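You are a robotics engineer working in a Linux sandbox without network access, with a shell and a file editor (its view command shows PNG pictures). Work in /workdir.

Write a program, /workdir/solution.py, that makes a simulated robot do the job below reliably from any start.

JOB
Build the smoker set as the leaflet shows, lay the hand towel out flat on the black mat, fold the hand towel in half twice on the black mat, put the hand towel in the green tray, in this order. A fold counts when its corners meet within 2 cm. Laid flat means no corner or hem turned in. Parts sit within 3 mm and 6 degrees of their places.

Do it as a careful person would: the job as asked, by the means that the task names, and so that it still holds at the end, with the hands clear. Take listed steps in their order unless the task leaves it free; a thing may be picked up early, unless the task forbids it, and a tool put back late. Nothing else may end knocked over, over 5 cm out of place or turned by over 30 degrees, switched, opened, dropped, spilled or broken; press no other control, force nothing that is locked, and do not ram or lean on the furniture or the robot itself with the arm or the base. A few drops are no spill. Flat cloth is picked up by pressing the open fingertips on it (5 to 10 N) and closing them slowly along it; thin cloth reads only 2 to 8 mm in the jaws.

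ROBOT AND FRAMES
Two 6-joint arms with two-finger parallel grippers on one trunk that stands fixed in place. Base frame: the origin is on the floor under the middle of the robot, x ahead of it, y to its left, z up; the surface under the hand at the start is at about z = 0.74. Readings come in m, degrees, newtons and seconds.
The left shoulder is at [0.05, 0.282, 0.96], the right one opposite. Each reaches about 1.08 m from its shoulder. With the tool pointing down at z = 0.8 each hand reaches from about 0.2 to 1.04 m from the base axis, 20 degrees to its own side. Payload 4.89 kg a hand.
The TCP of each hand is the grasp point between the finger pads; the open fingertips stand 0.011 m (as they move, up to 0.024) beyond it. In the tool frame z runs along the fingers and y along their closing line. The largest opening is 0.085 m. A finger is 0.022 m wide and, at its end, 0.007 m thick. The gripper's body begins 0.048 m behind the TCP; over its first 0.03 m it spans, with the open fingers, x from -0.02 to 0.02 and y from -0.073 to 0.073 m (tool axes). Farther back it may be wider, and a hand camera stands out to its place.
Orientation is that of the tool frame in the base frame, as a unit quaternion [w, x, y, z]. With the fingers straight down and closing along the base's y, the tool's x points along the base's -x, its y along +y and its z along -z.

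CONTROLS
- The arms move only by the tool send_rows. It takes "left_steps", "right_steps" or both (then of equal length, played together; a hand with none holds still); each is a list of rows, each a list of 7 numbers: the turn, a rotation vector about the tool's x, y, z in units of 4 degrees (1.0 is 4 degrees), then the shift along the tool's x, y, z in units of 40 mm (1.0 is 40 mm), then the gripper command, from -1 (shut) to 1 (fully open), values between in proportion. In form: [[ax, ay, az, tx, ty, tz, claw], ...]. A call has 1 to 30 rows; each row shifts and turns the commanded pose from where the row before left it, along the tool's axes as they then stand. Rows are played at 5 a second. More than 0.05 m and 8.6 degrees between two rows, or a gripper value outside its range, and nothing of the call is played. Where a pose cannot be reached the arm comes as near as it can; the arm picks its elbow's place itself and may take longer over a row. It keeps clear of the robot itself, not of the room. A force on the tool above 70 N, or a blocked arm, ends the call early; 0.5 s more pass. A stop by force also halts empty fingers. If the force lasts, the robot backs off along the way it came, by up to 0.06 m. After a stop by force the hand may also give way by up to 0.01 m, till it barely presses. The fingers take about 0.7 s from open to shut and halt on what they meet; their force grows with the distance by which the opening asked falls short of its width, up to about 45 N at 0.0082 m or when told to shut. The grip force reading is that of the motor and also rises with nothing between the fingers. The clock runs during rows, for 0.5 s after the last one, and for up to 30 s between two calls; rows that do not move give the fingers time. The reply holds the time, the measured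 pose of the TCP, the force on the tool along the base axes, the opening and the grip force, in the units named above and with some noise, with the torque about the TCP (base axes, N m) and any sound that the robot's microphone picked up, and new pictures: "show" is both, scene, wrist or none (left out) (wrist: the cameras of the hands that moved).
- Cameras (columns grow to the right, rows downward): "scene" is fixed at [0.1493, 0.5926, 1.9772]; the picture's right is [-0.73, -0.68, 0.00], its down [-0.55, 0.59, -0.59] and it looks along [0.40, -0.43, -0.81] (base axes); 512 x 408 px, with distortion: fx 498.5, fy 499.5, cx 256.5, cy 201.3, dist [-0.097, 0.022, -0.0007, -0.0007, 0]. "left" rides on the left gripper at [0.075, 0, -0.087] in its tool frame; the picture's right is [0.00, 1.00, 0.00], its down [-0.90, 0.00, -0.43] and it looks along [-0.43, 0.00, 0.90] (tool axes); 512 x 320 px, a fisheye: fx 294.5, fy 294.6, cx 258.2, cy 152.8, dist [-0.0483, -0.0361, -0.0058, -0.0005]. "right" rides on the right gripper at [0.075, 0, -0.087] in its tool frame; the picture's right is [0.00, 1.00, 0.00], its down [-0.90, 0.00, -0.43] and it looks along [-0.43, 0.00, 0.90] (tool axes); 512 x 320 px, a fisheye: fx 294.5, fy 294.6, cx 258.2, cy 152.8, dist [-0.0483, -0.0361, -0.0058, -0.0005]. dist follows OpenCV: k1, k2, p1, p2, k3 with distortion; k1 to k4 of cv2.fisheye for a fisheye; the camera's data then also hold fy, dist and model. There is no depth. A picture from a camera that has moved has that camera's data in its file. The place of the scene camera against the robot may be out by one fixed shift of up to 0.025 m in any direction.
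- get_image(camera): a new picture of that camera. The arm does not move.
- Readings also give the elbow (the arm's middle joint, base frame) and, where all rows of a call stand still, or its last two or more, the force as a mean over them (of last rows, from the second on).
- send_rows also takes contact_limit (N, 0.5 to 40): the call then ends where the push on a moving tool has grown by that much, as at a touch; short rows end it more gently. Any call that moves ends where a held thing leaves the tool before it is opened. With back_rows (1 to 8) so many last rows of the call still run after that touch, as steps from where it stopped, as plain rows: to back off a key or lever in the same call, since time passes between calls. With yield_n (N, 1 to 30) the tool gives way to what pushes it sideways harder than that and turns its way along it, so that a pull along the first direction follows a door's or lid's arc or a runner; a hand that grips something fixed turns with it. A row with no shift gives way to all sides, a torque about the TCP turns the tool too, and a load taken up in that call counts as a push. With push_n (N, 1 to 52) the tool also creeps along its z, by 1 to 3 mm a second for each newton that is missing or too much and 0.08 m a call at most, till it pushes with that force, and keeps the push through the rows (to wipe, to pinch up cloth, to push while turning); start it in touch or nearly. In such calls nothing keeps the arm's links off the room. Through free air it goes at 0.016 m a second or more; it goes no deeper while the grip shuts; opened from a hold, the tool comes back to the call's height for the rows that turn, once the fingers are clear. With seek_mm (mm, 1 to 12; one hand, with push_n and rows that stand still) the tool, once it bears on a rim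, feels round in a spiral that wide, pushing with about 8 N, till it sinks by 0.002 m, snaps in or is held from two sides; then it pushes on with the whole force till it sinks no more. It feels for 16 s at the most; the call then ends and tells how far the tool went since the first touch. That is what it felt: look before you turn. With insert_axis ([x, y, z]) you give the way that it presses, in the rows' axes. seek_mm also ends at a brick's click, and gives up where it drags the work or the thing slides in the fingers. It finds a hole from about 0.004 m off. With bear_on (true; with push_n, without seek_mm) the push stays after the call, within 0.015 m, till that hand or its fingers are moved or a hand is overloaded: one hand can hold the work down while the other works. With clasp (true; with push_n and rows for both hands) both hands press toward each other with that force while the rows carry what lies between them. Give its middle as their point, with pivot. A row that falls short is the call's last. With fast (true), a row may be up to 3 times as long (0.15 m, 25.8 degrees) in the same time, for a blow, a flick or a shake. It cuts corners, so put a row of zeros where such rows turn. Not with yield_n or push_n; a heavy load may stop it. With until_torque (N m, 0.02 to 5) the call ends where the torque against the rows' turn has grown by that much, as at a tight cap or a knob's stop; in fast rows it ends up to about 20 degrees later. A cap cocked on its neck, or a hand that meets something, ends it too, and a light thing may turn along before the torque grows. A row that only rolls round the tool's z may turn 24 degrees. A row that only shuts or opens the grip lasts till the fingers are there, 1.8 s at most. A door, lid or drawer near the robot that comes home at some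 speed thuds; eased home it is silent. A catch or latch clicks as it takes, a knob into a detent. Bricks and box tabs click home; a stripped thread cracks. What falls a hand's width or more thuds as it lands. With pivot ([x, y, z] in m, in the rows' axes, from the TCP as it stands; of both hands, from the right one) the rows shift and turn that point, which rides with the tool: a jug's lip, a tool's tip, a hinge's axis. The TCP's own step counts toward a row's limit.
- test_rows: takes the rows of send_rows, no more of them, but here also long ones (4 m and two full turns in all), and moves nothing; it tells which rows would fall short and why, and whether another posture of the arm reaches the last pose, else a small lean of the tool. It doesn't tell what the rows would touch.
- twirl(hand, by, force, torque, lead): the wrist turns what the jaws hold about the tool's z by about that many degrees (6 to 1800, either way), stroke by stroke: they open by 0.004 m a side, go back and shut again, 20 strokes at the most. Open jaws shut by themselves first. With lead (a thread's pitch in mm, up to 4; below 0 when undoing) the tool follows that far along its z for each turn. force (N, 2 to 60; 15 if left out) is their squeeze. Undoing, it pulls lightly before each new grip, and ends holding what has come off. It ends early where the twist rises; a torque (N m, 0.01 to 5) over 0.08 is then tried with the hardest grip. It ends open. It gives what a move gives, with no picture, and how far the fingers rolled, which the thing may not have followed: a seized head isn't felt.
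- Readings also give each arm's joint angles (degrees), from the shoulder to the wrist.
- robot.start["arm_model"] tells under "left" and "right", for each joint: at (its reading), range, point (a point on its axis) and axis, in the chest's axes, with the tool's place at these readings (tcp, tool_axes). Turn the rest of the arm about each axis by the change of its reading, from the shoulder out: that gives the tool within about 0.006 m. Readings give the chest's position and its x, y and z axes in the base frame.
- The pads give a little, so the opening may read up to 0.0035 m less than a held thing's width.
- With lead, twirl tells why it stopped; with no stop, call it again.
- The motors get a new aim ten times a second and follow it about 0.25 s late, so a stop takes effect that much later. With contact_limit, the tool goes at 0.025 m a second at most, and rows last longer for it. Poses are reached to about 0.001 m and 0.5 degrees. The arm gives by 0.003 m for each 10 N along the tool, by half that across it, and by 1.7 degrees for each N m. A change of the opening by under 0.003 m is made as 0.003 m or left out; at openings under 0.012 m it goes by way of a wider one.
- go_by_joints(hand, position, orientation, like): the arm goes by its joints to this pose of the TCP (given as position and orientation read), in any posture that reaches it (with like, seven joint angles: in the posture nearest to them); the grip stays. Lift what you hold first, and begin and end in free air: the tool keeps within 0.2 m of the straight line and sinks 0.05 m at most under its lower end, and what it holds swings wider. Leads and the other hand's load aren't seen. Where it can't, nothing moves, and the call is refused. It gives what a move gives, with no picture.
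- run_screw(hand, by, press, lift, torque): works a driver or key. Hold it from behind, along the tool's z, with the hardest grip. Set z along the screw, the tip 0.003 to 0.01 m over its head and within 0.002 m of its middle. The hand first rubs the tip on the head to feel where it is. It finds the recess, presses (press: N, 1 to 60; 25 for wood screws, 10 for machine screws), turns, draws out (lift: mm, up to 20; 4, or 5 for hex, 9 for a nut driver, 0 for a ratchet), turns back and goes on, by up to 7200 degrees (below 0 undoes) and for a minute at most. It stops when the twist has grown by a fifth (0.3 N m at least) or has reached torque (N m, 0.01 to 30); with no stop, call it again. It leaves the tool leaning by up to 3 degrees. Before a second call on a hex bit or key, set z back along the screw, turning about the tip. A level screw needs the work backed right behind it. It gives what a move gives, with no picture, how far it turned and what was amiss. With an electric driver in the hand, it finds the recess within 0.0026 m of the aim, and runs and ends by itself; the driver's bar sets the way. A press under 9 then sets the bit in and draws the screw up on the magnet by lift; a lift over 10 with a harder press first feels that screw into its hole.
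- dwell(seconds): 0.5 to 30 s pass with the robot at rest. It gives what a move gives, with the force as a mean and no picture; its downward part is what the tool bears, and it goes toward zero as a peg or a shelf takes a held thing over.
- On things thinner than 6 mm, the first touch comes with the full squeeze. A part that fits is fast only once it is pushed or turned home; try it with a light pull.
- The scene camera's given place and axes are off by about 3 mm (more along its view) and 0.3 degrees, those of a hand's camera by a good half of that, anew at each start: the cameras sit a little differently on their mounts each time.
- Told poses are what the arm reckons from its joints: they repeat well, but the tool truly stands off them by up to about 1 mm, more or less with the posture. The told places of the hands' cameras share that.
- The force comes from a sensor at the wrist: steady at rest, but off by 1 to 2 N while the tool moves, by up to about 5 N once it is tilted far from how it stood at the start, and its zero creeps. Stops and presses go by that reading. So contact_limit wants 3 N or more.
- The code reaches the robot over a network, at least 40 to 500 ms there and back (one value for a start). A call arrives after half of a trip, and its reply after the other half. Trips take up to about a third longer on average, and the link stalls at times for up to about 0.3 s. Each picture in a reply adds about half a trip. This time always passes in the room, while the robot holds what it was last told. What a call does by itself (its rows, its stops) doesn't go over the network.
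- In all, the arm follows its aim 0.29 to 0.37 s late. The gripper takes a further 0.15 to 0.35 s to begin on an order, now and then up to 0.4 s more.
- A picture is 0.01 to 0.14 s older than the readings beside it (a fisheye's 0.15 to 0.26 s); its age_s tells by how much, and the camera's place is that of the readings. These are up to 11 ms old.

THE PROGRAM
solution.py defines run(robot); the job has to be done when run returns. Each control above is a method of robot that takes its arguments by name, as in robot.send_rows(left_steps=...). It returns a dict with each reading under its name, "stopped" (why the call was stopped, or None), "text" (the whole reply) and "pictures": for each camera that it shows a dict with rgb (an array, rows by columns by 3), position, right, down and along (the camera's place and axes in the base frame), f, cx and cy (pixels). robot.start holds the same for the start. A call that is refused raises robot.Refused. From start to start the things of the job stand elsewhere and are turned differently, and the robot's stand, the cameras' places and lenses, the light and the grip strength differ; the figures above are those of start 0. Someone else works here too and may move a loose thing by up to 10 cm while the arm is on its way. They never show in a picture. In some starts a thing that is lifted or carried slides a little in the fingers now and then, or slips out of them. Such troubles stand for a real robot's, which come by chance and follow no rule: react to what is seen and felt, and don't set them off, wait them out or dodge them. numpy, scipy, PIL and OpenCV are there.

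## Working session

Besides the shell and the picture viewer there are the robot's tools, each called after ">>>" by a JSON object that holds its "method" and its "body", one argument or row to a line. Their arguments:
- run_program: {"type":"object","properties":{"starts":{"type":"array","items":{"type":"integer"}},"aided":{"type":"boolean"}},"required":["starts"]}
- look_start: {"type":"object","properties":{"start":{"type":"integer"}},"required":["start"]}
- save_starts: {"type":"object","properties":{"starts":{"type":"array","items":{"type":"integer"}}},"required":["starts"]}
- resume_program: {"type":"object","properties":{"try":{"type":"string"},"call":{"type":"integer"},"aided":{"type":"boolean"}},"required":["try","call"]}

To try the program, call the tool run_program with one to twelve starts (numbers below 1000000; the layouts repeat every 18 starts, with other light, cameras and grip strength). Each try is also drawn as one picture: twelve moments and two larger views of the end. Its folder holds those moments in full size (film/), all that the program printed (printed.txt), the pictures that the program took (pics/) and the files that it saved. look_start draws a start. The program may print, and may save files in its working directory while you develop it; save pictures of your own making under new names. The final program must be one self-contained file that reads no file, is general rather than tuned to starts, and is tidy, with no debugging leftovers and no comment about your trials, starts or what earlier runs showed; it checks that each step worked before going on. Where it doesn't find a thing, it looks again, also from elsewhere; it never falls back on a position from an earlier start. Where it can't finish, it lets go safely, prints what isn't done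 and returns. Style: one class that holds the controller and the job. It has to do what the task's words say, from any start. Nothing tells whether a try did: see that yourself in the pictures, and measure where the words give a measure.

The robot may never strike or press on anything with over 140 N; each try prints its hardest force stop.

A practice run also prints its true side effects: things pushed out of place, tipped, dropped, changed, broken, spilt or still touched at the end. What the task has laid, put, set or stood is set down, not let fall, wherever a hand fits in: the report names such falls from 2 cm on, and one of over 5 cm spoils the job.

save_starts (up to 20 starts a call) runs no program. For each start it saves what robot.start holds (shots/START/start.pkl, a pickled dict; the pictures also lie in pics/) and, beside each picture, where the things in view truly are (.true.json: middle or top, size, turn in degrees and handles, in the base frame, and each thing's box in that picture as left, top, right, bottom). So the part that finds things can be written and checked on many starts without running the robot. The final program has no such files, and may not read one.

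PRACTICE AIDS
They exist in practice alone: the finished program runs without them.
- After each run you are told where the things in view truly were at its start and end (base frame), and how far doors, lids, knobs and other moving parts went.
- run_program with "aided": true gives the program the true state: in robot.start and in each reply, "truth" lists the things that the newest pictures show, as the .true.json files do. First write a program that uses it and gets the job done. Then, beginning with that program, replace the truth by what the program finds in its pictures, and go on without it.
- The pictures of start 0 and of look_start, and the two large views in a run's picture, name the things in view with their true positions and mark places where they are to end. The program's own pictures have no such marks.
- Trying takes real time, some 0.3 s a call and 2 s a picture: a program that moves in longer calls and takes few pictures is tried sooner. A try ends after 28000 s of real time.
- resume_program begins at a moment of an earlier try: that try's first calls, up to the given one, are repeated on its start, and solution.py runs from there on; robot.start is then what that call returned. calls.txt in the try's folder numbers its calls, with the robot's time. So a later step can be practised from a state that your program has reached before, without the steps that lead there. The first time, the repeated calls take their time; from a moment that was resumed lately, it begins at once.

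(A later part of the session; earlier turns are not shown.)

>>> {"method": "run_program", "body": {
  "starts": [128,129,131,132,134,135,136,137,140,141,142,143]
}}

```text
start 128: the program ran to its end; ended at 725 s after 272 calls; force stops 0; side effects: none; picture: runs/017_start128/film.png
truly, at the start (base frame, m): slate serving board middle [0.862, -0.326, 0.747], turned -88.0 degrees; copper coaster middle [0.746, -0.263, 0.748], turned -89.0 degrees; small whisky glass middle [0.717, -0.342, 0.78], turned -92.0 degrees; grey chilling stone middle [0.593, -0.289, 0.752], turned 101.0 degrees; oak smoker top middle [0.614, -0.399, 0.759], turned -170.0 degrees; steel chip basket middle [0.767, -0.196, 0.752], turned 42.0 degrees; walnut smoker lid middle [0.654, -0.226, 0.757], turned -107.0 degrees; red oak chip tin middle [0.627, -0.565, 0.763], turned -52.0 degrees; blue almond dish middle [0.737, -0.5, 0.754], turned -30.0 degrees; hand towel middle [0.677, 0.318, 0.758], its own corners [[0.659, 0.368, 0.743], [0.591, 0.289, 0.745], [0.609, 0.237, 0.757], [0.694, 0.359, 0.775]], 35% lying open; black mat top [0.755, -0.005, 0.742], turned -90.0 degrees; tray top [0.91, 0.304, 0.744], turned -88.0 degrees; green tray middle [0.91, 0.304, 0.75], turned -88.0 degrees
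truly, at the end (base frame, m): slate serving board middle [0.862, -0.326, 0.747], turned -88.0 degrees; copper coaster middle [0.861, -0.326, 0.756], turned -7.0 degrees; small whisky glass middle [0.862, -0.326, 0.792], turned -90.0 degrees; oak smoker top middle [0.861, -0.326, 0.843], turned -155.0 degrees; walnut smoker lid middle [0.862, -0.325, 0.879], turned -114.0 degrees; red oak chip tin middle [0.864, -0.407, 0.771], turned -91.0 degrees; blue almond dish middle [0.86, -0.245, 0.762], turned -98.0 degrees; hand towel middle [0.916, 0.305, 0.76], its own corners [[0.847, 0.358, 0.747], [0.845, 0.364, 0.763], [0.848, 0.372, 0.764], [0.853, 0.36, 0.779]], 25% lying open; black mat top [0.755, -0.005, 0.742], turned -90.0 degrees; tray top [0.91, 0.304, 0.744], turned -88.0 degrees
truly, parts that move: pink gift box inner wall turns from 90 (shut) to 0 (open) degrees: -0 at the start, -0 to -0 on the way, -0 at the end; pink gift box right front ear turns from 90 (shut) to 0 (open) degrees: -0 at the start, -0 to -0 on the way, -0 at the end; pink gift box front wall turns from 90 (shut) to 0 (open) degrees: -0 at the start, -0 to -0 on the way, -0 at the end; pink gift box left front ear turns from 90 (shut) to 0 (open) degrees: -0 at the start, -0 to -0 on the way, -0 at the end; pink gift box wall top turns from 90 (shut) to 0 (open) degrees: -0 at the start, -0 to -0 on the way, -0 at the end
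Done: the smoker set is built and the folded hand towel lies in the green tray.

start 129: the program ran to its end; ended at 841 s after 318 calls; force stops 0; side effects: none; picture: runs/017_start129/film.png
truly, at the start (base frame, m): slate serving board middle [0.715, -0.24, 0.747], turned -90.0 degrees; copper coaster middle [0.625, -0.453, 0.748], turned 21.0 degrees; small whisky glass middle [0.588, -0.261, 0.78], turned 154.0 degrees; grey chilling stone middle [0.431, -0.188, 0.752], turned -177.0 degrees; oak smoker top middle [0.475, -0.27, 0.759], turned -100.0 degrees; steel chip basket middle [0.589, -0.18, 0.751], turned -142.0 degrees; walnut smoker lid middle [0.52, -0.502, 0.757], turned -2.0 degrees; red oak chip tin middle [0.52, -0.148, 0.763], turned 77.0 degrees; blue almond dish middle [0.524, -0.373, 0.754], turned 20.0 degrees; hand towel middle [0.547, 0.412, 0.757], its own corners [[0.526, 0.46, 0.743], [0.464, 0.377, 0.745], [0.496, 0.312, 0.746], [0.558, 0.456, 0.775]], 36% lying open; black mat top [0.605, 0.095, 0.742], turned -90.0 degrees; tray top [0.767, 0.407, 0.744], turned -86.0 degrees; green tray middle [0.767, 0.407, 0.75], turned -86.0 degrees; leaflet middle [0.874, 0.02, 0.873], turned -90.0 degrees
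truly, at the end (base frame, m): slate serving board middle [0.715, -0.24, 0.747], turned -90.0 degrees; copper coaster middle [0.714, -0.241, 0.756], turned 42.0 degrees; small whisky glass middle [0.715, -0.24, 0.792], turned 154.0 degrees; oak smoker top middle [0.715, -0.24, 0.843], turned -100.0 degrees; walnut smoker lid middle [0.714, -0.241, 0.879], turned 28.0 degrees; red oak chip tin middle [0.714, -0.321, 0.771], turned -89.0 degrees; blue almond dish middle [0.713, -0.16, 0.762], turned -49.0 degrees; hand towel middle [0.776, 0.41, 0.76], its own corners [[0.703, 0.47, 0.761], [0.708, 0.459, 0.773], [0.702, 0.47, 0.747], [0.714, 0.477, 0.752]], 24% lying open; black mat top [0.605, 0.095, 0.742], turned -90.0 degrees; tray top [0.767, 0.407, 0.744], turned -86.0 degrees; green tray middle [0.767, 0.407, 0.75], turned -86.0 degrees; pink gift box inner wall middle [0.59, -0.721, 0.741], turned to -0.0 degrees (shut 90.0, open 0.0)
truly, parts that move: pink gift box inner wall turns from 90 (shut) to 0 (open) degrees: -0 at the start, -0 to -0 on the way, -0 at the end; pink gift box left front ear turns from 90 (shut) to 0 (open) degrees: -0 at the start, -0 to -0 on the way, -0 at the end; pink gift box wall top turns from 90 (shut) to 0 (open) degrees: -0 at the start, -0 to -0 on the way, -0 at the end; pink gift box front wall turns from 90 (shut) to 0 (open) degrees: -0 at the start, -0 to -0 on the way, -0 at the end; pink gift box right front ear turns from 90 (shut) to 0 (open) degrees: -0 at the start, -0 to -0 on the way, -0 at the end
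Done: the smoker set is built and the folded hand towel lies in the green tray.

start 131: the program ran to its end; ended at 1012 s after 388 calls; force stops 0; side effects: none; picture: runs/017_start131/film.png
truly, at the start (base frame, m): slate serving board middle [0.878, -0.271, 0.747], turned 176.0 degrees; copper coaster middle [0.653, -0.49, 0.748], turned -102.0 degrees; small whisky glass middle [0.667, -0.308, 0.78], turned -58.0 degrees; grey chilling stone middle [0.668, -0.154, 0.752], turned 57.0 degrees; oak smoker top middle [0.524, -0.256, 0.759], turned -106.0 degrees; steel chip basket middle [0.521, -0.162, 0.751], turned -16.0 degrees; walnut smoker lid middle [0.696, -0.221, 0.757], turned -175.0 degrees; red oak chip tin middle [0.562, -0.353, 0.763], turned 97.0 degrees; blue almond dish middle [0.535, -0.502, 0.754], turned -54.0 degrees; hand towel middle [0.575, 0.369, 0.759], its own corners [[0.541, 0.411, 0.743], [0.504, 0.304, 0.745], [0.534, 0.269, 0.767], [0.71, 0.448, 0.743]], 41% lying open; black mat top [0.655, 0.095, 0.742], turned -90.0 degrees; tray top [0.857, 0.421, 0.744], turned -79.0 degrees; green tray middle [0.857, 0.421, 0.75], turned -79.0 degrees; leaflet middle [0.921, 0.023, 0.873], turned -90.0 degrees
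truly, at the end (base frame, m): slate serving board middle [0.878, -0.271, 0.747], turned 176.0 degrees; copper coaster middle [0.878, -0.272, 0.756], turned -46.0 degrees; small whisky glass middle [0.879, -0.272, 0.792], turned -32.0 degrees; oak smoker top middle [0.879, -0.272, 0.843], turned -99.0 degrees; walnut smoker lid middle [0.879, -0.271, 0.879], turned -179.0 degrees; red oak chip tin middle [0.96, -0.277, 0.771], turned -2.0 degrees; blue almond dish middle [0.798, -0.266, 0.762], turned -18.0 degrees; hand towel middle [0.862, 0.417, 0.759], its own corners [[0.787, 0.467, 0.75], [0.787, 0.478, 0.753], [0.787, 0.479, 0.761], [0.788, 0.463, 0.769]], 26% lying open; black mat top [0.655, 0.095, 0.742], turned -90.0 degrees; tray top [0.857, 0.421, 0.744], turned -79.0 degrees; pink gift box inner wall middle [0.64, -0.721, 0.741], turned to -0.0 degrees (shut 90.0, open 0.0)
truly, parts that move: pink gift box inner wall turns from 90 (shut) to 0 (open) degrees: -0 at the start, -0 to -0 on the way, -0 at the end; pink gift box wall top turns from 90 (shut) to 0 (open) degrees: -0 at the start, -0 to -0 on the way, -0 at the end; pink gift box front wall turns from 90 (shut) to 0 (open) degrees: -0 at the start, -0 to -0 on the way, -0 at the end; pink gift box right front ear turns from 90 (shut) to 0 (open) degrees: -0 at the start, -0 to -0 on the way, -0 at the end; pink gift box left front ear turns from 90 (shut) to 0 (open) degrees: -0 at the start, -0 to -0 on the way, -0 at the end
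Done: the smoker set is built and the folded hand towel lies in the green tray.

start 132: the program ran to its end; ended at 805 s after 325 calls; force stops 0; side effects: none; picture: runs/017_start132/film.png
truly, at the start (base frame, m): slate serving board middle [0.712, -0.296, 0.747], turned -88.0 degrees; copper coaster middle [0.608, -0.217, 0.748], turned -95.0 degrees; small whisky glass middle [0.591, -0.353, 0.78], turned -80.0 degrees; grey chilling stone middle [0.577, -0.439, 0.752], turned 26.0 degrees; oak smoker top middle [0.479, -0.335, 0.759], turned -20.0 degrees; steel chip basket middle [0.58, -0.149, 0.751], turned 73.0 degrees; walnut smoker lid middle [0.508, -0.231, 0.757], turned 60.0 degrees; red oak chip tin middle [0.561, -0.553, 0.763], turned -38.0 degrees; blue almond dish middle [0.479, -0.453, 0.754], turned 84.0 degrees; hand towel middle [0.497, 0.345, 0.757], its own corners [[0.492, 0.396, 0.743], [0.407, 0.337, 0.745], [0.409, 0.271, 0.752], [0.522, 0.385, 0.77]], 36% lying open; black mat top [0.605, 0.045, 0.742], turned -90.0 degrees; tray top [0.769, 0.365, 0.744], turned -80.0 degrees; green tray middle [0.769, 0.365, 0.75], turned -80.0 degrees
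truly, at the end (base frame, m): slate serving board middle [0.712, -0.296, 0.747], turned -88.0 degrees; copper coaster middle [0.711, -0.295, 0.756], turned -73.0 degrees; small whisky glass middle [0.712, -0.296, 0.792], turned -75.0 degrees; oak smoker top middle [0.712, -0.295, 0.843], turned -14.0 degrees; walnut smoker lid middle [0.71, -0.296, 0.879], turned 53.0 degrees; red oak chip tin middle [0.714, -0.376, 0.771], turned -87.0 degrees; blue almond dish middle [0.708, -0.215, 0.762], turned 26.0 degrees; hand towel middle [0.774, 0.364, 0.759], its own corners [[0.694, 0.417, 0.753], [0.697, 0.416, 0.747], [0.701, 0.409, 0.771], [0.698, 0.415, 0.759]], 25% lying open; black mat top [0.605, 0.045, 0.742], turned -90.0 degrees; tray top [0.769, 0.365, 0.744], turned -80.0 degrees; green tray middle [0.769, 0.365, 0.75], turned -80.0 degrees
truly, parts that move: pink gift box inner wall turns from 90 (shut) to 0 (open) degrees: -0 at the start, -0 to -0 on the way, -0 at the end; pink gift box wall top turns from 90 (shut) to 0 (open) degrees: -0 at the start, -0 to -0 on the way, -0 at the end; pink gift box front wall turns from 90 (shut) to 0 (open) degrees: -0 at the start, -0 to -0 on the way, -0 at the end; pink gift box right front ear turns from 90 (shut) to 0 (open) degrees: -0 at the start, -0 to -0 on the way, -0 at the end; pink gift box left front ear turns from 90 (shut) to 0 (open) degrees: -0 at the start, -0 to -0 on the way, -0 at the end
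Done: the smoker set is built and the folded hand towel lies in the green tray.

start 134: the program ran to its end; ended at 1058 s after 388 calls; force stops 0; side effects: none; picture: runs/017_start134/film.png
truly, at the start (base frame, m): slate serving board middle [0.704, -0.176, 0.749], turned 96.0 degrees; copper coaster middle [0.573, -0.208, 0.748], turned 89.0 degrees; small whisky glass middle [0.478, -0.148, 0.78], turned 54.0 degrees; grey chilling stone middle [0.637, -0.403, 0.752], turned 1.0 degrees; oak smoker top middle [0.474, -0.269, 0.759], turned -80.0 degrees; steel chip basket middle [0.598, -0.322, 0.751], turned 105.0 degrees; walnut smoker lid middle [0.74, -0.378, 0.757], turned -24.0 degrees; red oak chip tin middle [0.561, -0.407, 0.763], turned -37.0 degrees; blue almond dish middle [0.446, -0.413, 0.754], turned 43.0 degrees; hand towel middle [0.529, 0.44, 0.758], its own corners [[0.492, 0.495, 0.743], [0.465, 0.381, 0.746], [0.482, 0.342, 0.749], [0.544, 0.464, 0.762]], 38% lying open; black mat top [0.605, 0.095, 0.742], turned -90.0 degrees; tray top [0.786, 0.426, 0.744], turned -89.0 degrees; leaflet middle [0.874, 0.02, 0.873], turned -90.0 degrees; green tray middle [0.786, 0.426, 0.75], turned -89.0 degrees
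truly, at the end (base frame, m): slate serving board middle [0.71, -0.213, 0.747], turned 97.0 degrees; copper coaster middle [0.71, -0.212, 0.756], turned 86.0 degrees; small whisky glass middle [0.71, -0.213, 0.792], turned 41.0 degrees; oak smoker top middle [0.71, -0.213, 0.843], turned -77.0 degrees; walnut smoker lid middle [0.709, -0.213, 0.879], turned 43.0 degrees; red oak chip tin middle [0.72, -0.293, 0.771], turned -82.0 degrees; blue almond dish middle [0.701, -0.132, 0.762], turned -11.0 degrees; hand towel middle [0.796, 0.426, 0.759], its own corners [[0.734, 0.493, 0.749], [0.738, 0.501, 0.754], [0.737, 0.504, 0.76], [0.736, 0.486, 0.768]], 24% lying open; black mat top [0.605, 0.095, 0.742], turned -90.0 degrees; tray top [0.786, 0.426, 0.744], turned -89.0 degrees; green tray middle [0.786, 0.426, 0.75], turned -89.0 degrees; pink gift box inner wall middle [0.59, -0.721, 0.741], turned to -0.0 degrees (shut 90.0, open 0.0)
truly, parts that move: pink gift box inner wall turns from 90 (shut) to 0 (open) degrees: -0 at the start, -0 to -0 on the way, -0 at the end; pink gift box front wall turns from 90 (shut) to 0 (open) degrees: -0 at the start, -0 to -0 on the way, -0 at the end; pink gift box left front ear turns from 90 (shut) to 0 (open) degrees: -0 at the start, -0 to -0 on the way, -0 at the end; pink gift box wall top turns from 90 (shut) to 0 (open) degrees: -0 at the start, -0 to -0 on the way, -0 at the end; pink gift box right front ear turns from 90 (shut) to 0 (open) degrees: -0 at the start, -0 to -0 on the way, -0 at the end
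Done: the smoker set is built and the folded hand towel lies in the green tray.

start 135: the program ran to its end; ended at 402 s after 166 calls; force stops 0; side effects: none; picture: runs/017_start135/film.png
truly, at the start (base frame, m): slate serving board middle [0.815, -0.29, 0.747], turned -90.0 degrees; copper coaster middle [0.708, -0.284, 0.748], turned -101.0 degrees; small whisky glass middle [0.7, -0.373, 0.78], turned -81.0 degrees; grey chilling stone middle [0.612, -0.19, 0.752], turned -55.0 degrees; oak smoker top middle [0.595, -0.332, 0.759], turned -104.0 degrees; steel chip basket middle [0.696, -0.216, 0.751], turned -91.0 degrees; walnut smoker lid middle [0.615, -0.249, 0.757], turned -177.0 degrees; red oak chip tin middle [0.643, -0.475, 0.763], turned 125.0 degrees; blue almond dish middle [0.744, -0.532, 0.754], turned 78.0 degrees; hand towel middle [0.625, 0.39, 0.758], its own corners [[0.586, 0.431, 0.743], [0.553, 0.33, 0.746], [0.598, 0.286, 0.763], [0.625, 0.436, 0.767]], 36% lying open; black mat top [0.705, 0.045, 0.742], turned -90.0 degrees; tray top [0.906, 0.345, 0.744], turned -109.0 degrees
truly, at the end (base frame, m): slate serving board middle [0.817, -0.268, 0.747], turned -90.0 degrees; copper coaster middle [0.818, -0.269, 0.756], turned -96.0 degrees; small whisky glass middle [0.7, -0.373, 0.78], turned -81.0 degrees; grey chilling stone middle [0.612, -0.19, 0.752], turned -55.0 degrees; oak smoker top middle [0.595, -0.332, 0.759], turned -104.0 degrees; steel chip basket middle [0.696, -0.216, 0.751], turned -91.0 degrees; walnut smoker lid middle [0.615, -0.249, 0.757], turned -177.0 degrees; red oak chip tin middle [0.643, -0.475, 0.763], turned 125.0 degrees; blue almond dish middle [0.744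, -0.532, 0.754], turned 78.0 degrees; hand towel middle [0.625, 0.39, 0.758], its own corners [[0.586, 0.431, 0.743], [0.553, 0.33, 0.746], [0.598, 0.286, 0.763], [0.625, 0.436, 0.767]], 36% lying open; black mat top [0.705, 0.045, 0.742], turned -90.0 degrees; tray top [0.906, 0.345, 0.744], turned -109.0 degrees
truly, parts that move: pink gift box inner wall turns from 90 (shut) to 0 (open) degrees: -0 at the start, -0 to -0 on the way, -0 at the end; pink gift box wall top turns from 90 (shut) to 0 (open) degrees: -0 at the start, -0 to -0 on the way, -0 at the end
Not done: build the smoker set; lay the hand towel out flat; fold it in half twice; put it folded in the green tray. Stopped because the coaster could not be set in its place.

start 136: the program ran to its end; ended at 708 s after 262 calls; force stops 0; side effects: none; picture: runs/017_start136/film.png
truly, at the start (base frame, m): slate serving board middle [0.765, -0.371, 0.747], turned -8.0 degrees; copper coaster middle [0.716, -0.515, 0.748], turned 155.0 degrees; small whisky glass middle [0.59, -0.609, 0.78], turned 153.0 degrees; grey chilling stone middle [0.476, -0.317, 0.752], turned 0.0 degrees; oak smoker top middle [0.484, -0.387, 0.759], turned -10.0 degrees; steel chip basket middle [0.721, -0.22, 0.751], turned 45.0 degrees; walnut smoker lid middle [0.501, -0.48, 0.757], turned 171.0 degrees; red oak chip tin middle [0.59, -0.246, 0.763], turned -22.0 degrees; blue almond dish middle [0.582, -0.471, 0.754], turned 29.0 degrees; hand towel middle [0.524, 0.324, 0.757], its own corners [[0.517, 0.374, 0.743], [0.431, 0.309, 0.746], [0.433, 0.258, 0.75], [0.575, 0.325, 0.768]], 39% lying open; black mat top [0.605, -0.005, 0.742], turned -90.0 degrees; tray top [0.764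, 0.328, 0.744], turned -96.0 degrees; green tray middle [0.764, 0.328, 0.75], turned -96.0 degrees
truly, at the end (base frame, m): slate serving board middle [0.765, -0.371, 0.747], turned -8.0 degrees; copper coaster middle [0.765, -0.371, 0.756], turned 167.0 degrees; small whisky glass middle [0.765, -0.371, 0.792], turned 176.0 degrees; oak smoker top middle [0.764, -0.371, 0.843], turned -9.0 degrees; walnut smoker lid middle [0.764, -0.371, 0.879], turned -167.0 degrees; red oak chip tin middle [0.845, -0.383, 0.771], turned -7.0 degrees; blue almond dish middle [0.685, -0.359, 0.762], turned 40.0 degrees; hand towel middle [0.771, 0.331, 0.76], its own corners [[0.715, 0.403, 0.747], [0.711, 0.407, 0.754], [0.715, 0.407, 0.759], [0.716, 0.395, 0.769]], 24% lying open; black mat top [0.605, -0.005, 0.742], turned -90.0 degrees; tray top [0.764, 0.329, 0.744], turned -96.0 degrees; green tray middle [0.764, 0.329, 0.75], turned -96.0 degrees
truly, parts that move: pink gift box inner wall turns from 90 (shut) to 0 (open) degrees: -0 at the start, -0 to -0 on the way, -0 at the end; pink gift box wall top turns from 90 (shut) to 0 (open) degrees: -0 at the start, -0 to -0 on the way, -0 at the end; pink gift box left front ear turns from 90 (shut) to 0 (open) degrees: -0 at the start, -0 to -0 on the way, -0 at the end; pink gift box front wall turns from 90 (shut) to 0 (open) degrees: -0 at the start, -0 to -0 on the way, -0 at the end; pink gift box right front ear turns from 90 (shut) to 0 (open) degrees: -0 at the start, -0 to -0 on the way, -0 at the end
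Done: the smoker set is built and the folded hand towel lies in the green tray.

start 137: the program ran to its end; ended at 1086 s after 432 calls; force stops 0; side effects: none; picture: runs/017_start137/film.png
truly, at the start (base frame, m): slate serving board middle [0.798, -0.356, 0.747], turned -91.0 degrees; copper coaster middle [0.694, -0.453, 0.748], turned -166.0 degrees; small whisky glass middle [0.65, -0.225, 0.78], turned 82.0 degrees; grey chilling stone middle [0.524, -0.204, 0.752], turned -21.0 degrees; oak smoker top middle [0.687, -0.355, 0.759], turned 78.0 degrees; steel chip basket middle [0.732, -0.199, 0.751], turned -128.0 degrees; walnut smoker lid middle [0.594, -0.31, 0.757], turned 152.0 degrees; red oak chip tin middle [0.609, -0.509, 0.763], turned -56.0 degrees; blue almond dish middle [0.703, -0.596, 0.754], turned 30.0 degrees; hand towel middle [0.622, 0.328, 0.757], its own corners [[0.588, 0.371, 0.743], [0.549, 0.275, 0.745], [0.602, 0.21, 0.76], [0.622, 0.375, 0.769]], 38% lying open; black mat top [0.705, -0.005, 0.742], turned -90.0 degrees; tray top [0.907, 0.307, 0.744], turned -84.0 degrees
truly, at the end (base frame, m): slate serving board middle [0.798, -0.356, 0.747], turned -91.0 degrees; copper coaster middle [0.798, -0.358, 0.756], turned 135.0 degrees; small whisky glass middle [0.799, -0.357, 0.792], turned 60.0 degrees; oak smoker top middle [0.798, -0.357, 0.843], turned 76.0 degrees; walnut smoker lid middle [0.799, -0.358, 0.879], turned 146.0 degrees; red oak chip tin middle [0.798, -0.438, 0.771], turned -89.0 degrees; blue almond dish middle [0.799, -0.275, 0.762], turned -20.0 degrees; hand towel middle [0.913, 0.314, 0.761], its own corners [[0.841, 0.363, 0.747], [0.84, 0.371, 0.752], [0.843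, 0.378, 0.754], [0.848, 0.368, 0.767]], 24% lying open; black mat top [0.705, -0.005, 0.742], turned -90.0 degrees; tray top [0.907, 0.307, 0.744], turned -84.0 degrees
truly, parts that move: pink gift box inner wall turns from 90 (shut) to 0 (open) degrees: -0 at the start, -0 to -0 on the way, -0 at the end; pink gift box wall top turns from 90 (shut) to 0 (open) degrees: -0 at the start, -0 to -0 on the way, -0 at the end; pink gift box front wall turns from 90 (shut) to 0 (open) degrees: -0 at the start, -0 to -0 on the way, -0 at the end; pink gift box right front ear turns from 90 (shut) to 0 (open) degrees: -0 at the start, -0 to -0 on the way, -0 at the end; pink gift box left front ear turns from 90 (shut) to 0 (open) degrees: -0 at the start, -0 to -0 on the way, -0 at the end
Done: the smoker set is built and the folded hand towel lies in the green tray.

start 140: the program ran to its end; ended at 949 s after 322 calls; force stops 0; side effects: none; picture: runs/017_start140/film.png
truly, at the start (base frame, m): slate serving board middle [0.881, -0.382, 0.747], turned -90.0 degrees; copper coaster middle [0.778, -0.332, 0.748], turned 63.0 degrees; small whisky glass middle [0.7, -0.552, 0.78], turned 53.0 degrees; grey chilling stone middle [0.799, -0.247, 0.753], turned -73.0 degrees; oak smoker top middle [0.736, -0.437, 0.759], turned 116.0 degrees; steel chip basket middle [0.977, -0.433, 0.751], turned 72.0 degrees; walnut smoker lid middle [0.803, -0.567, 0.757], turned -22.0 degrees; red oak chip tin middle [0.638, -0.363, 0.763], turned -102.0 degrees; blue almond dish middle [0.679, -0.277, 0.754], turned -69.0 degrees; hand towel middle [0.72, 0.244, 0.758], its own corners [[0.715, 0.298, 0.743], [0.631, 0.235, 0.745], [0.635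, 0.164, 0.753], [0.747, 0.276, 0.783]], 37% lying open; black mat top [0.805, -0.055, 0.742], turned -90.0 degrees; tray top [0.976, 0.281, 0.744], turned -83.0 degrees
truly, at the end (base frame, m): slate serving board middle [0.881, -0.382, 0.747], turned -90.0 degrees; copper coaster middle [0.881, -0.38, 0.756], turned 44.0 degrees; small whisky glass middle [0.882, -0.38, 0.792], turned 63.0 degrees; oak smoker top middle [0.881, -0.38, 0.843], turned 116.0 degrees; walnut smoker lid middle [0.882, -0.38, 0.879], turned -12.0 degrees; red oak chip tin middle [0.88, -0.461, 0.771], turned -89.0 degrees; blue almond dish middle [0.882, -0.299, 0.762], turned -150.0 degrees; hand towel middle [0.984, 0.28, 0.759], its own corners [[0.913, 0.341, 0.753], [0.915, 0.342, 0.747], [0.911, 0.329, 0.765], [0.914, 0.344, 0.761]], 24% lying open; black mat top [0.805, -0.055, 0.742], turned -90.0 degrees; tray top [0.976, 0.281, 0.744], turned -83.0 degrees
truly, parts that move: pink gift box inner wall turns from 90 (shut) to 0 (open) degrees: -0 at the start, -0 to -0 on the way, -0 at the end; pink gift box wall top turns from 90 (shut) to 0 (open) degrees: -0 at the start, -0 to -0 on the way, -0 at the end; pink gift box right front ear turns from 90 (shut) to 0 (open) degrees: -0 at the start, -0 to -0 on the way, -0 at the end; pink gift box front wall turns from 90 (shut) to 0 (open) degrees: -0 at the start, -0 to -0 on the way, -0 at the end; pink gift box left front ear turns from 90 (shut) to 0 (open) degrees: -0 at the start, -0 to -0 on the way, -0 at the end
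Done: the smoker set is built and the folded hand towel lies in the green tray.

start 141: the program ran to its end; ended at 939 s after 317 calls; force stops 0; side effects: none; picture: runs/017_start141/film.png
truly, at the start (base frame, m): slate serving board middle [0.795, -0.292, 0.747], turned -92.0 degrees; copper coaster middle [0.658, -0.265, 0.748], turned -91.0 degrees; small whisky glass middle [0.697, -0.359, 0.78], turned -95.0 degrees; grey chilling stone middle [0.542, -0.167, 0.752], turned 12.0 degrees; oak smoker top middle [0.597, -0.361, 0.759], turned 136.0 degrees; steel chip basket middle [0.647, -0.187, 0.751], turned -152.0 degrees; walnut smoker lid middle [0.563, -0.242, 0.757], turned 51.0 degrees; red oak chip tin middle [0.573, -0.472, 0.763], turned 51.0 degrees; blue almond dish middle [0.713, -0.497, 0.754], turned 43.0 degrees; hand towel middle [0.624, 0.295, 0.757], its own corners [[0.605, 0.339, 0.743], [0.533, 0.271, 0.745], [0.564, 0.188, 0.751], [0.682, 0.302, 0.77]], 40% lying open; black mat top [0.705, 0.045, 0.742], turned -90.0 degrees; tray top [0.904, 0.358, 0.744], turned -96.0 degrees
truly, at the end (base frame, m): slate serving board middle [0.795, -0.292, 0.747], turned -92.0 degrees; copper coaster middle [0.795, -0.291, 0.756], turned -63.0 degrees; small whisky glass middle [0.794, -0.291, 0.792], turned -87.0 degrees; oak smoker top middle [0.794, -0.291, 0.843], turned 152.0 degrees; walnut smoker lid middle [0.797, -0.291, 0.879], turned 40.0 degrees; red oak chip tin middle [0.793, -0.372, 0.771], turned -91.0 degrees; blue almond dish middle [0.798, -0.21, 0.762], turned -29.0 degrees; hand towel middle [0.908, 0.356, 0.761], its own corners [[0.853, 0.433, 0.757], [0.853, 0.424, 0.752], [0.855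, 0.423, 0.747], [0.849, 0.425, 0.769]], 24% lying open; black mat top [0.705, 0.045, 0.742], turned -90.0 degrees; tray top [0.904, 0.358, 0.744], turned -96.0 degrees
truly, parts that move: pink gift box inner wall turns from 90 (shut) to 0 (open) degrees: -0 at the start, -0 to -0 on the way, -0 at the end; pink gift box wall top turns from 90 (shut) to 0 (open) degrees: -0 at the start, -0 to -0 on the way, -0 at the end; pink gift box right front ear turns from 90 (shut) to 0 (open) degrees: -0 at the start, -0 to -0 on the way, -0 at the end; pink gift box front wall turns from 90 (shut) to 0 (open) degrees: -0 at the start, -0 to -0 on the way, -0 at the end; pink gift box left front ear turns from 90 (shut) to 0 (open) degrees: -0 at the start, -0 to -0 on the way, -0 at the end
Done: the smoker set is built and the folded hand towel lies in the green tray.

start 142: the program ran to its end; ended at 2119 s after 752 calls; force stops 0; side effects: none; picture: runs/017_start142/film.png
truly, at the start (base frame, m): slate serving board middle [0.77, 0.005, 0.747], turned 57.0 degrees; copper coaster middle [0.533, 0.16, 0.748], turned -117.0 degrees; small whisky glass middle [0.58, 0.053, 0.78], turned -103.0 degrees; grey chilling stone middle [0.444, 0.217, 0.752], turned 55.0 degrees; oak smoker top middle [0.471, 0.025, 0.759], turned -79.0 degrees; steel chip basket middle [0.589, 0.239, 0.751], turned -37.0 degrees; walnut smoker lid middle [0.425, 0.141, 0.757], turned -121.0 degrees; red oak chip tin middle [0.526, -0.136, 0.763], turned -174.0 degrees; blue almond dish middle [0.602, -0.045, 0.754], turned 64.0 degrees; hand towel middle [0.523, 0.826, 0.757], its own corners [[0.487, 0.865, 0.743], [0.453, 0.765, 0.745], [0.491, 0.723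, 0.763], [0.521, 0.874, 0.767]], 35% lying open; black mat top [0.605, 0.445, 0.742], turned -90.0 degrees; tray top [0.787, 0.773, 0.744], turned -105.0 degrees
truly, at the end (base frame, m): slate serving board middle [0.77, 0.005, 0.747], turned 57.0 degrees; copper coaster middle [0.771, 0.005, 0.756], turned -160.0 degrees; small whisky glass middle [0.772, 0.004, 0.792], turned -115.0 degrees; oak smoker top middle [0.772, 0.003, 0.843], turned -91.0 degrees; walnut smoker lid middle [0.773, 0.001, 0.879], turned -153.0 degrees; red oak chip tin middle [0.726, -0.062, 0.771], turned -126.0 degrees; hand towel middle [0.788, 0.768, 0.76], its own corners [[0.737, 0.835, 0.771], [0.753, 0.845, 0.747], [0.743, 0.849, 0.749], [0.735, 0.846, 0.754]], 25% lying open; black mat top [0.605, 0.445, 0.742], turned -90.0 degrees; tray top [0.787, 0.773, 0.744], turned -105.0 degrees; pink gift box right front ear middle [0.487, -0.431, 0.741], turned to -0.0 degrees (shut 90.0, open 0.0); pink gift box front wall middle [0.59, -0.43, 0.741], turned to -0.0 degrees (shut 90.0, open 0.0); pink gift box wall top middle [0.59, -0.4, 0.741], turned to -0.0 degrees (shut 90.0, open 0.0); pink gift box inner wall middle [0.59, -0.371, 0.741], turned to -0.0 degrees (shut 90.0, open 0.0); pink gift box right side middle [0.487, -0.538, 0.741], turned to -0.0 degrees (shut 90.0, open 0.0); pink gift box middle [0.59, -0.538, 0.741], turned 180.0 degrees; pink gift box left front ear middle [0.693, -0.431, 0.741], turned to -0.0 degrees (shut 90.0, open 0.0)
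truly, parts that move: pink gift box inner wall turns from 90 (shut) to 0 (open) degrees: -0 at the start, -0 to -0 on the way, -0 at the end; pink gift box right front ear turns from 90 (shut) to 0 (open) degrees: -0 at the start, -0 to -0 on the way, -0 at the end; pink gift box wall top turns from 90 (shut) to 0 (open) degrees: -0 at the start, -0 to -0 on the way, -0 at the end; pink gift box front wall turns from 90 (shut) to 0 (open) degrees: -0 at the start, -0 to -0 on the way, -0 at the end; pink gift box left front ear turns from 90 (shut) to 0 (open) degrees: -0 at the start, -0 to -0 on the way, -0 at the end; pink gift box right side turns from 90 (shut) to 0 (open) degrees: -0 at the start, -0 to -0 on the way, -0 at the end
Done: the smoker set is built and the folded hand towel lies in the green tray.

start 143: the program ran to its end; ended at 773 s after 306 calls; force stops 0; side effects: none; picture: runs/017_start143/film.png
truly, at the start (base frame, m): slate serving board middle [0.865, -0.29, 0.747], turned -90.0 degrees; copper coaster middle [0.726, -0.259, 0.748], turned -129.0 degrees; small whisky glass middle [0.714, -0.156, 0.781], turned 4.0 degrees; grey chilling stone middle [0.783, -0.37, 0.752], turned 7.0 degrees; oak smoker top middle [0.642, -0.547, 0.759], turned -94.0 degrees; steel chip basket middle [0.605, -0.199, 0.751], turned 120.0 degrees; walnut smoker lid middle [0.624, -0.318, 0.757], turned 158.0 degrees; red oak chip tin middle [0.573, -0.453, 0.763], turned 104.0 degrees; blue almond dish middle [0.673, -0.39, 0.754], turned -5.0 degrees; hand towel middle [0.677, 0.328, 0.759], its own corners [[0.643, 0.384, 0.743], [0.618, 0.267, 0.747], [0.636, 0.225, 0.749], [0.682, 0.338, 0.781]], 36% lying open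; black mat top [0.755, 0.045, 0.742], turned -90.0 degrees; tray top [0.972, 0.338, 0.744], turned -92.0 degrees; green tray middle [0.972, 0.338, 0.75], turned -92.0 degrees
truly, at the end (base frame, m): slate serving board middle [0.865, -0.29, 0.747], turned -90.0 degrees; copper coaster middle [0.866, -0.289, 0.756], turned -127.0 degrees; small whisky glass middle [0.865, -0.29, 0.792], turned -7.0 degrees; oak smoker top middle [0.865, -0.29, 0.843], turned -67.0 degrees; walnut smoker lid middle [0.864, -0.29, 0.879], turned 168.0 degrees; red oak chip tin middle [0.864, -0.371, 0.771], turned -91.0 degrees; blue almond dish middle [0.865, -0.209, 0.762], turned -75.0 degrees; hand towel middle [0.966, 0.338, 0.76], its own corners [[0.909, 0.406, 0.752], [0.911, 0.408, 0.747], [0.904, 0.399, 0.765], [0.903, 0.404, 0.76]], 24% lying open; black mat top [0.755, 0.045, 0.742], turned -90.0 degrees; tray top [0.972, 0.338, 0.744], turned -92.0 degrees
truly, parts that move: pink gift box inner wall turns from 90 (shut) to 0 (open) degrees: -0 at the start, -0 to -0 on the way, -0 at the end; pink gift box wall top turns from 90 (shut) to 0 (open) degrees: -0 at the start, -0 to -0 on the way, -0 at the end; pink gift box right front ear turns from 90 (shut) to 0 (open) degrees: -0 at the start, -0 to -0 on the way, -0 at the end; pink gift box front wall turns from 90 (shut) to 0 (open) degrees: -0 at the start, -0 to -0 on the way, -0 at the end
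Done: the smoker set is built and the folded hand towel lies in the green tray.
```

```bash
cd /workdir && ls runs/017_start135 runs/017_start135/pics | head -30; sed -n 1,170p runs/017_start135/calls.txt | cut -c1-110 | awk 'NR>20' | head -90
```

```text
runs/017_start135:
calls.txt
film
film.png
pics
printed.txt
solution.py

runs/017_start135/pics:
000_left.json
000_left.png
000_right.json
000_right.png
000_scene.json
000_scene.png
002_left.json
002_left.png
003_right.json
003_right.png
006_left.json
006_left.png
007_right.json
007_right.png
009_left.json
009_left.png
010_right.json
010_right.png
013_left.json
013_left.png
014_right.json
21 41.1 s get_image
22 47.8 s send_rows
23 48.1 s get_image
24 52.0 s send_rows
25 52.4 s get_image
26 54.1 s send_rows
27 56.7 s send_rows
28 59.6 s send_rows
29 62.9 s send_rows
30 64.5 s send_rows
31 67.0 s send_rows
32 67.4 s get_image
33 71.9 s send_rows
34 72.2 s get_image
35 76.5 s send_rows
36 76.8 s get_image
37 79.5 s send_rows
38 79.9 s get_image
39 86.4 s send_rows
40 86.8 s get_image
41 91.8 s send_rows
42 92.2 s get_image
43 95.6 s send_rows
44 96.0 s get_image
45 99.2 s send_rows
46 99.5 s get_image
47 102.5 s send_rows
48 102.8 s get_image
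49 106.0 s send_rows
50 106.4 s get_image
51 109.5 s send_rows
52 109.9 s get_image
53 118.8 s send_rows
54 119.2 s get_image
55 125.8 s send_rows
56 126.1 s get_image
57 128.6 s send_rows
58 129.0 s get_image
59 130.8 s send_rows
60 133.4 s send_rows
61 136.6 s send_rows
62 139.9 s send_rows
63 141.4 s send_rows
64 145.0 s send_rows
65 145.4 s get_image
66 149.9 s send_rows
67 150.2 s get_image
68 154.5 s send_rows
69 154.8 s get_image
70 157.5 s send_rows
71 157.9 s get_image
72 164.4 s send_rows
73 164.8 s get_image
74 169.8 s send_rows
75 170.2 s get_image
76 173.3 s send_rows
77 173.7 s get_image
78 176.9 s send_rows
79 177.2 s get_image
80 180.2 s send_rows
81 180.6 s get_image
82 183.7 s send_rows
83 184.1 s get_image
84 187.3 s send_rows
85 187.6 s get_image
86 196.5 s send_rows
87 196.9 s get_image
88 203.4 s send_rows
89 203.8 s get_image
90 206.7 s send_rows
91 207.1 s get_image
92 208.8 s send_rows
93 211.9 s send_rows
94 214.4 s send_rows
95 214.8 s get_image
96 216.6 s send_rows
97 218.7 s send_rows
98 221.9 s send_rows
99 223.4 s send_rows
100 227.0 s send_rows
101 227.4 s get_image
102 232.1 s send_rows
103 232.6 s get_image
104 235.7 s send_rows
105 236.1 s get_image
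106 239.2 s send_rows
107 239.7 s get_image
108 242.6 s send_rows
109 243.0 s get_image
110 246.1 s send_rows
```

View /workdir/runs/017_start135/film.png

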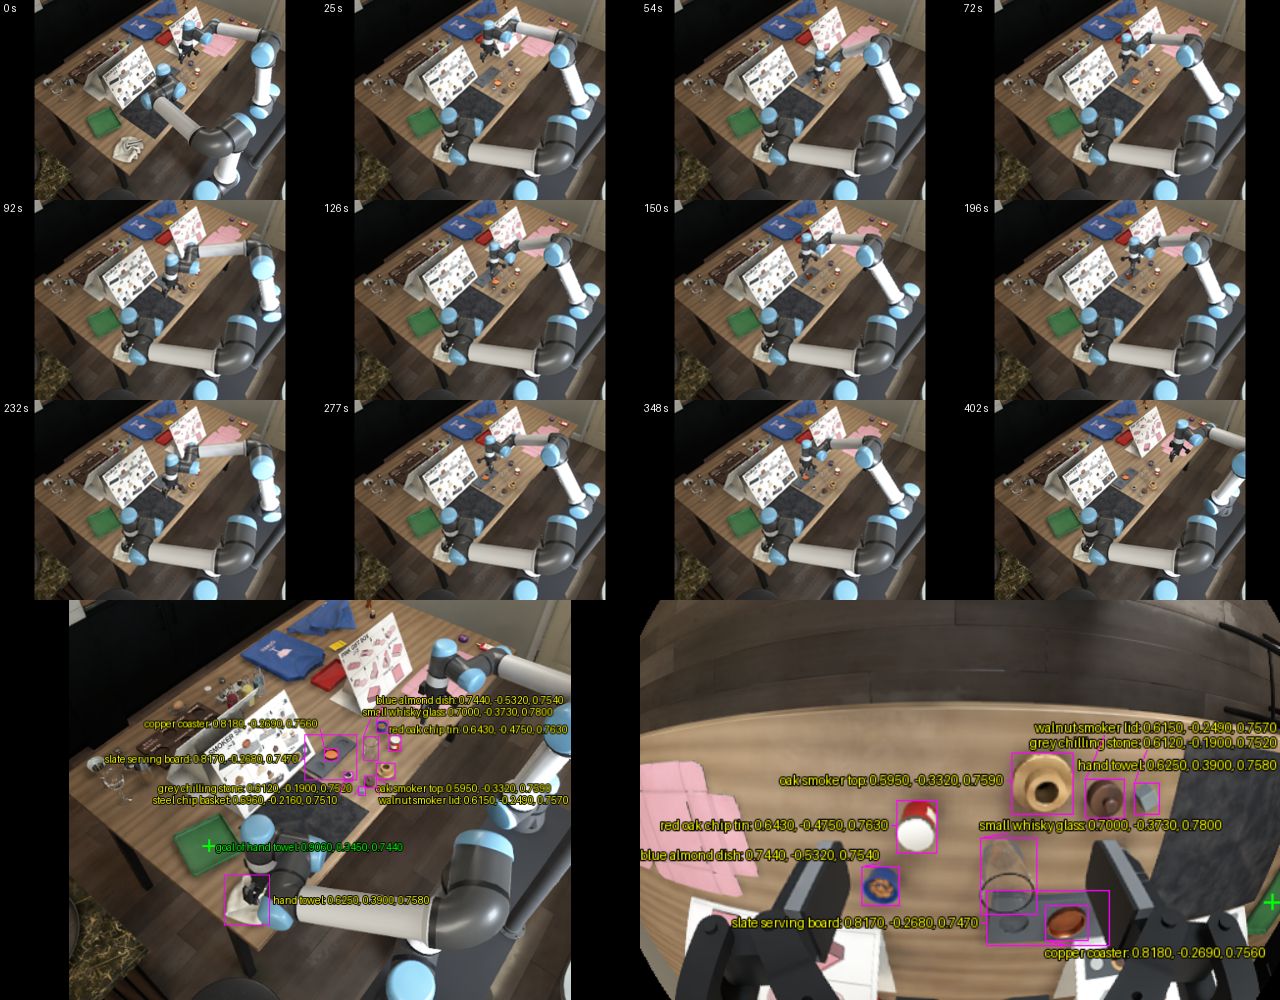

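```bash
cd /workdir && ls runs/017_start135/pics/*.png | xargs -n1 basename | tr '\n' ' ' | sed 's/.png//g; s/_right/r/g; s/_left/l/g'; echo; cat runs/017_start135/pics/020_right.json | head -c 700; echo; sed -n 14,22p runs/017_start135/calls.txt; cat tools/montage.py | head -20
```

```text
000l 000r 000_scene 002l 003r 006l 007r 009l 010r 013l 014r 018r 021r 023r 026r 029r 031r 041r 043r 046r 049r 052r 055r 057r 060r 062r 065r 067r 070r 073r 075r 084r 087r 089r 091r 094r 097r 099r 101r 104r 106r 108r 111r 113r 115r 120r 127r 130r 132r 134r 136r 139r 141r 144r 146r 148r 152r 154r 156r 162r 165r 167r 173r 175r 177r 183r 185r 187r 193r 195r 198r 

14 28.0 s send_rows
15 28.3 s get_image
16 32.6 s send_rows
17 33.0 s get_image
18 37.4 s send_rows
19 37.8 s get_image
20 40.7 s send_rows
21 41.1 s get_image
22 47.8 s send_rows
import sys, cv2, numpy as np
def montage(files, out, cols=3, scale=1.0, label=True):
    ims=[]
    for f in files:
        im=cv2.imread(f) if isinstance(f,str) else f
        if scale!=1: im=cv2.resize(im,None,fx=scale,fy=scale,interpolation=cv2.INTER_CUBIC if scale>1 else cv2.INTER_AREA)
        if label and isinstance(f,str):
            im=im.copy(); t='/'.join(f.split('/')[-3:])
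            cv2.putText(im,t,(3,12),0,0.4,(0,255,255),1)
        ims.append(im)
    h=max(i.shape[0] for i in ims); w=max(i.shape[1] for i in ims)
    rows=(len(ims)+cols-1)//cols
    M=np.zeros((rows*h,cols*w,3),np.uint8)
    for k,i in enumerate(ims):
        M[(k//cols)*h:(k//cols)*h+i.shape[0],(k%cols)*w:(k%cols)*w+i.shape[1]]=i
    cv2.imwrite(out,M)
if __name__=='__main__':
    montage(sys.argv[4:],sys.argv[1],int(sys.argv[2]),float(sys.argv[3]))cat: runs/017_start135/pics/020_right.json: No such file or directory
```

```bash
cd /workdir/runs/017_start135/pics && python3 ../../../tools/montage.py /tmp/a.png 4 0.7 018_right.png 026_right.png 031_right.png 041_right.png 043_right.png 060_right.png 062_right.png 073_right.png 075_right.png 084_right.png 087_right.png 089_right.png 115_right.png 120_right.png 127_right.png 130_right.png 162_right.png 165_right.png 195_right.png 198_right.png; cat 041_right.json
```

```text
{"position": [0.7862, -0.2425, 0.9463], "right": [0.866, 0.5, 0.0011], "down": [0.4517, -0.7835, 0.4268], "along": [0.2142, -0.3692, -0.9044], "f": 294.5, "cx": 258.2, "cy": 152.8, "fy": 294.6, "dist": [-0.0483, -0.0361, -0.0058, -0.0005], "model": "fisheye", "age_s": 0.193}
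```

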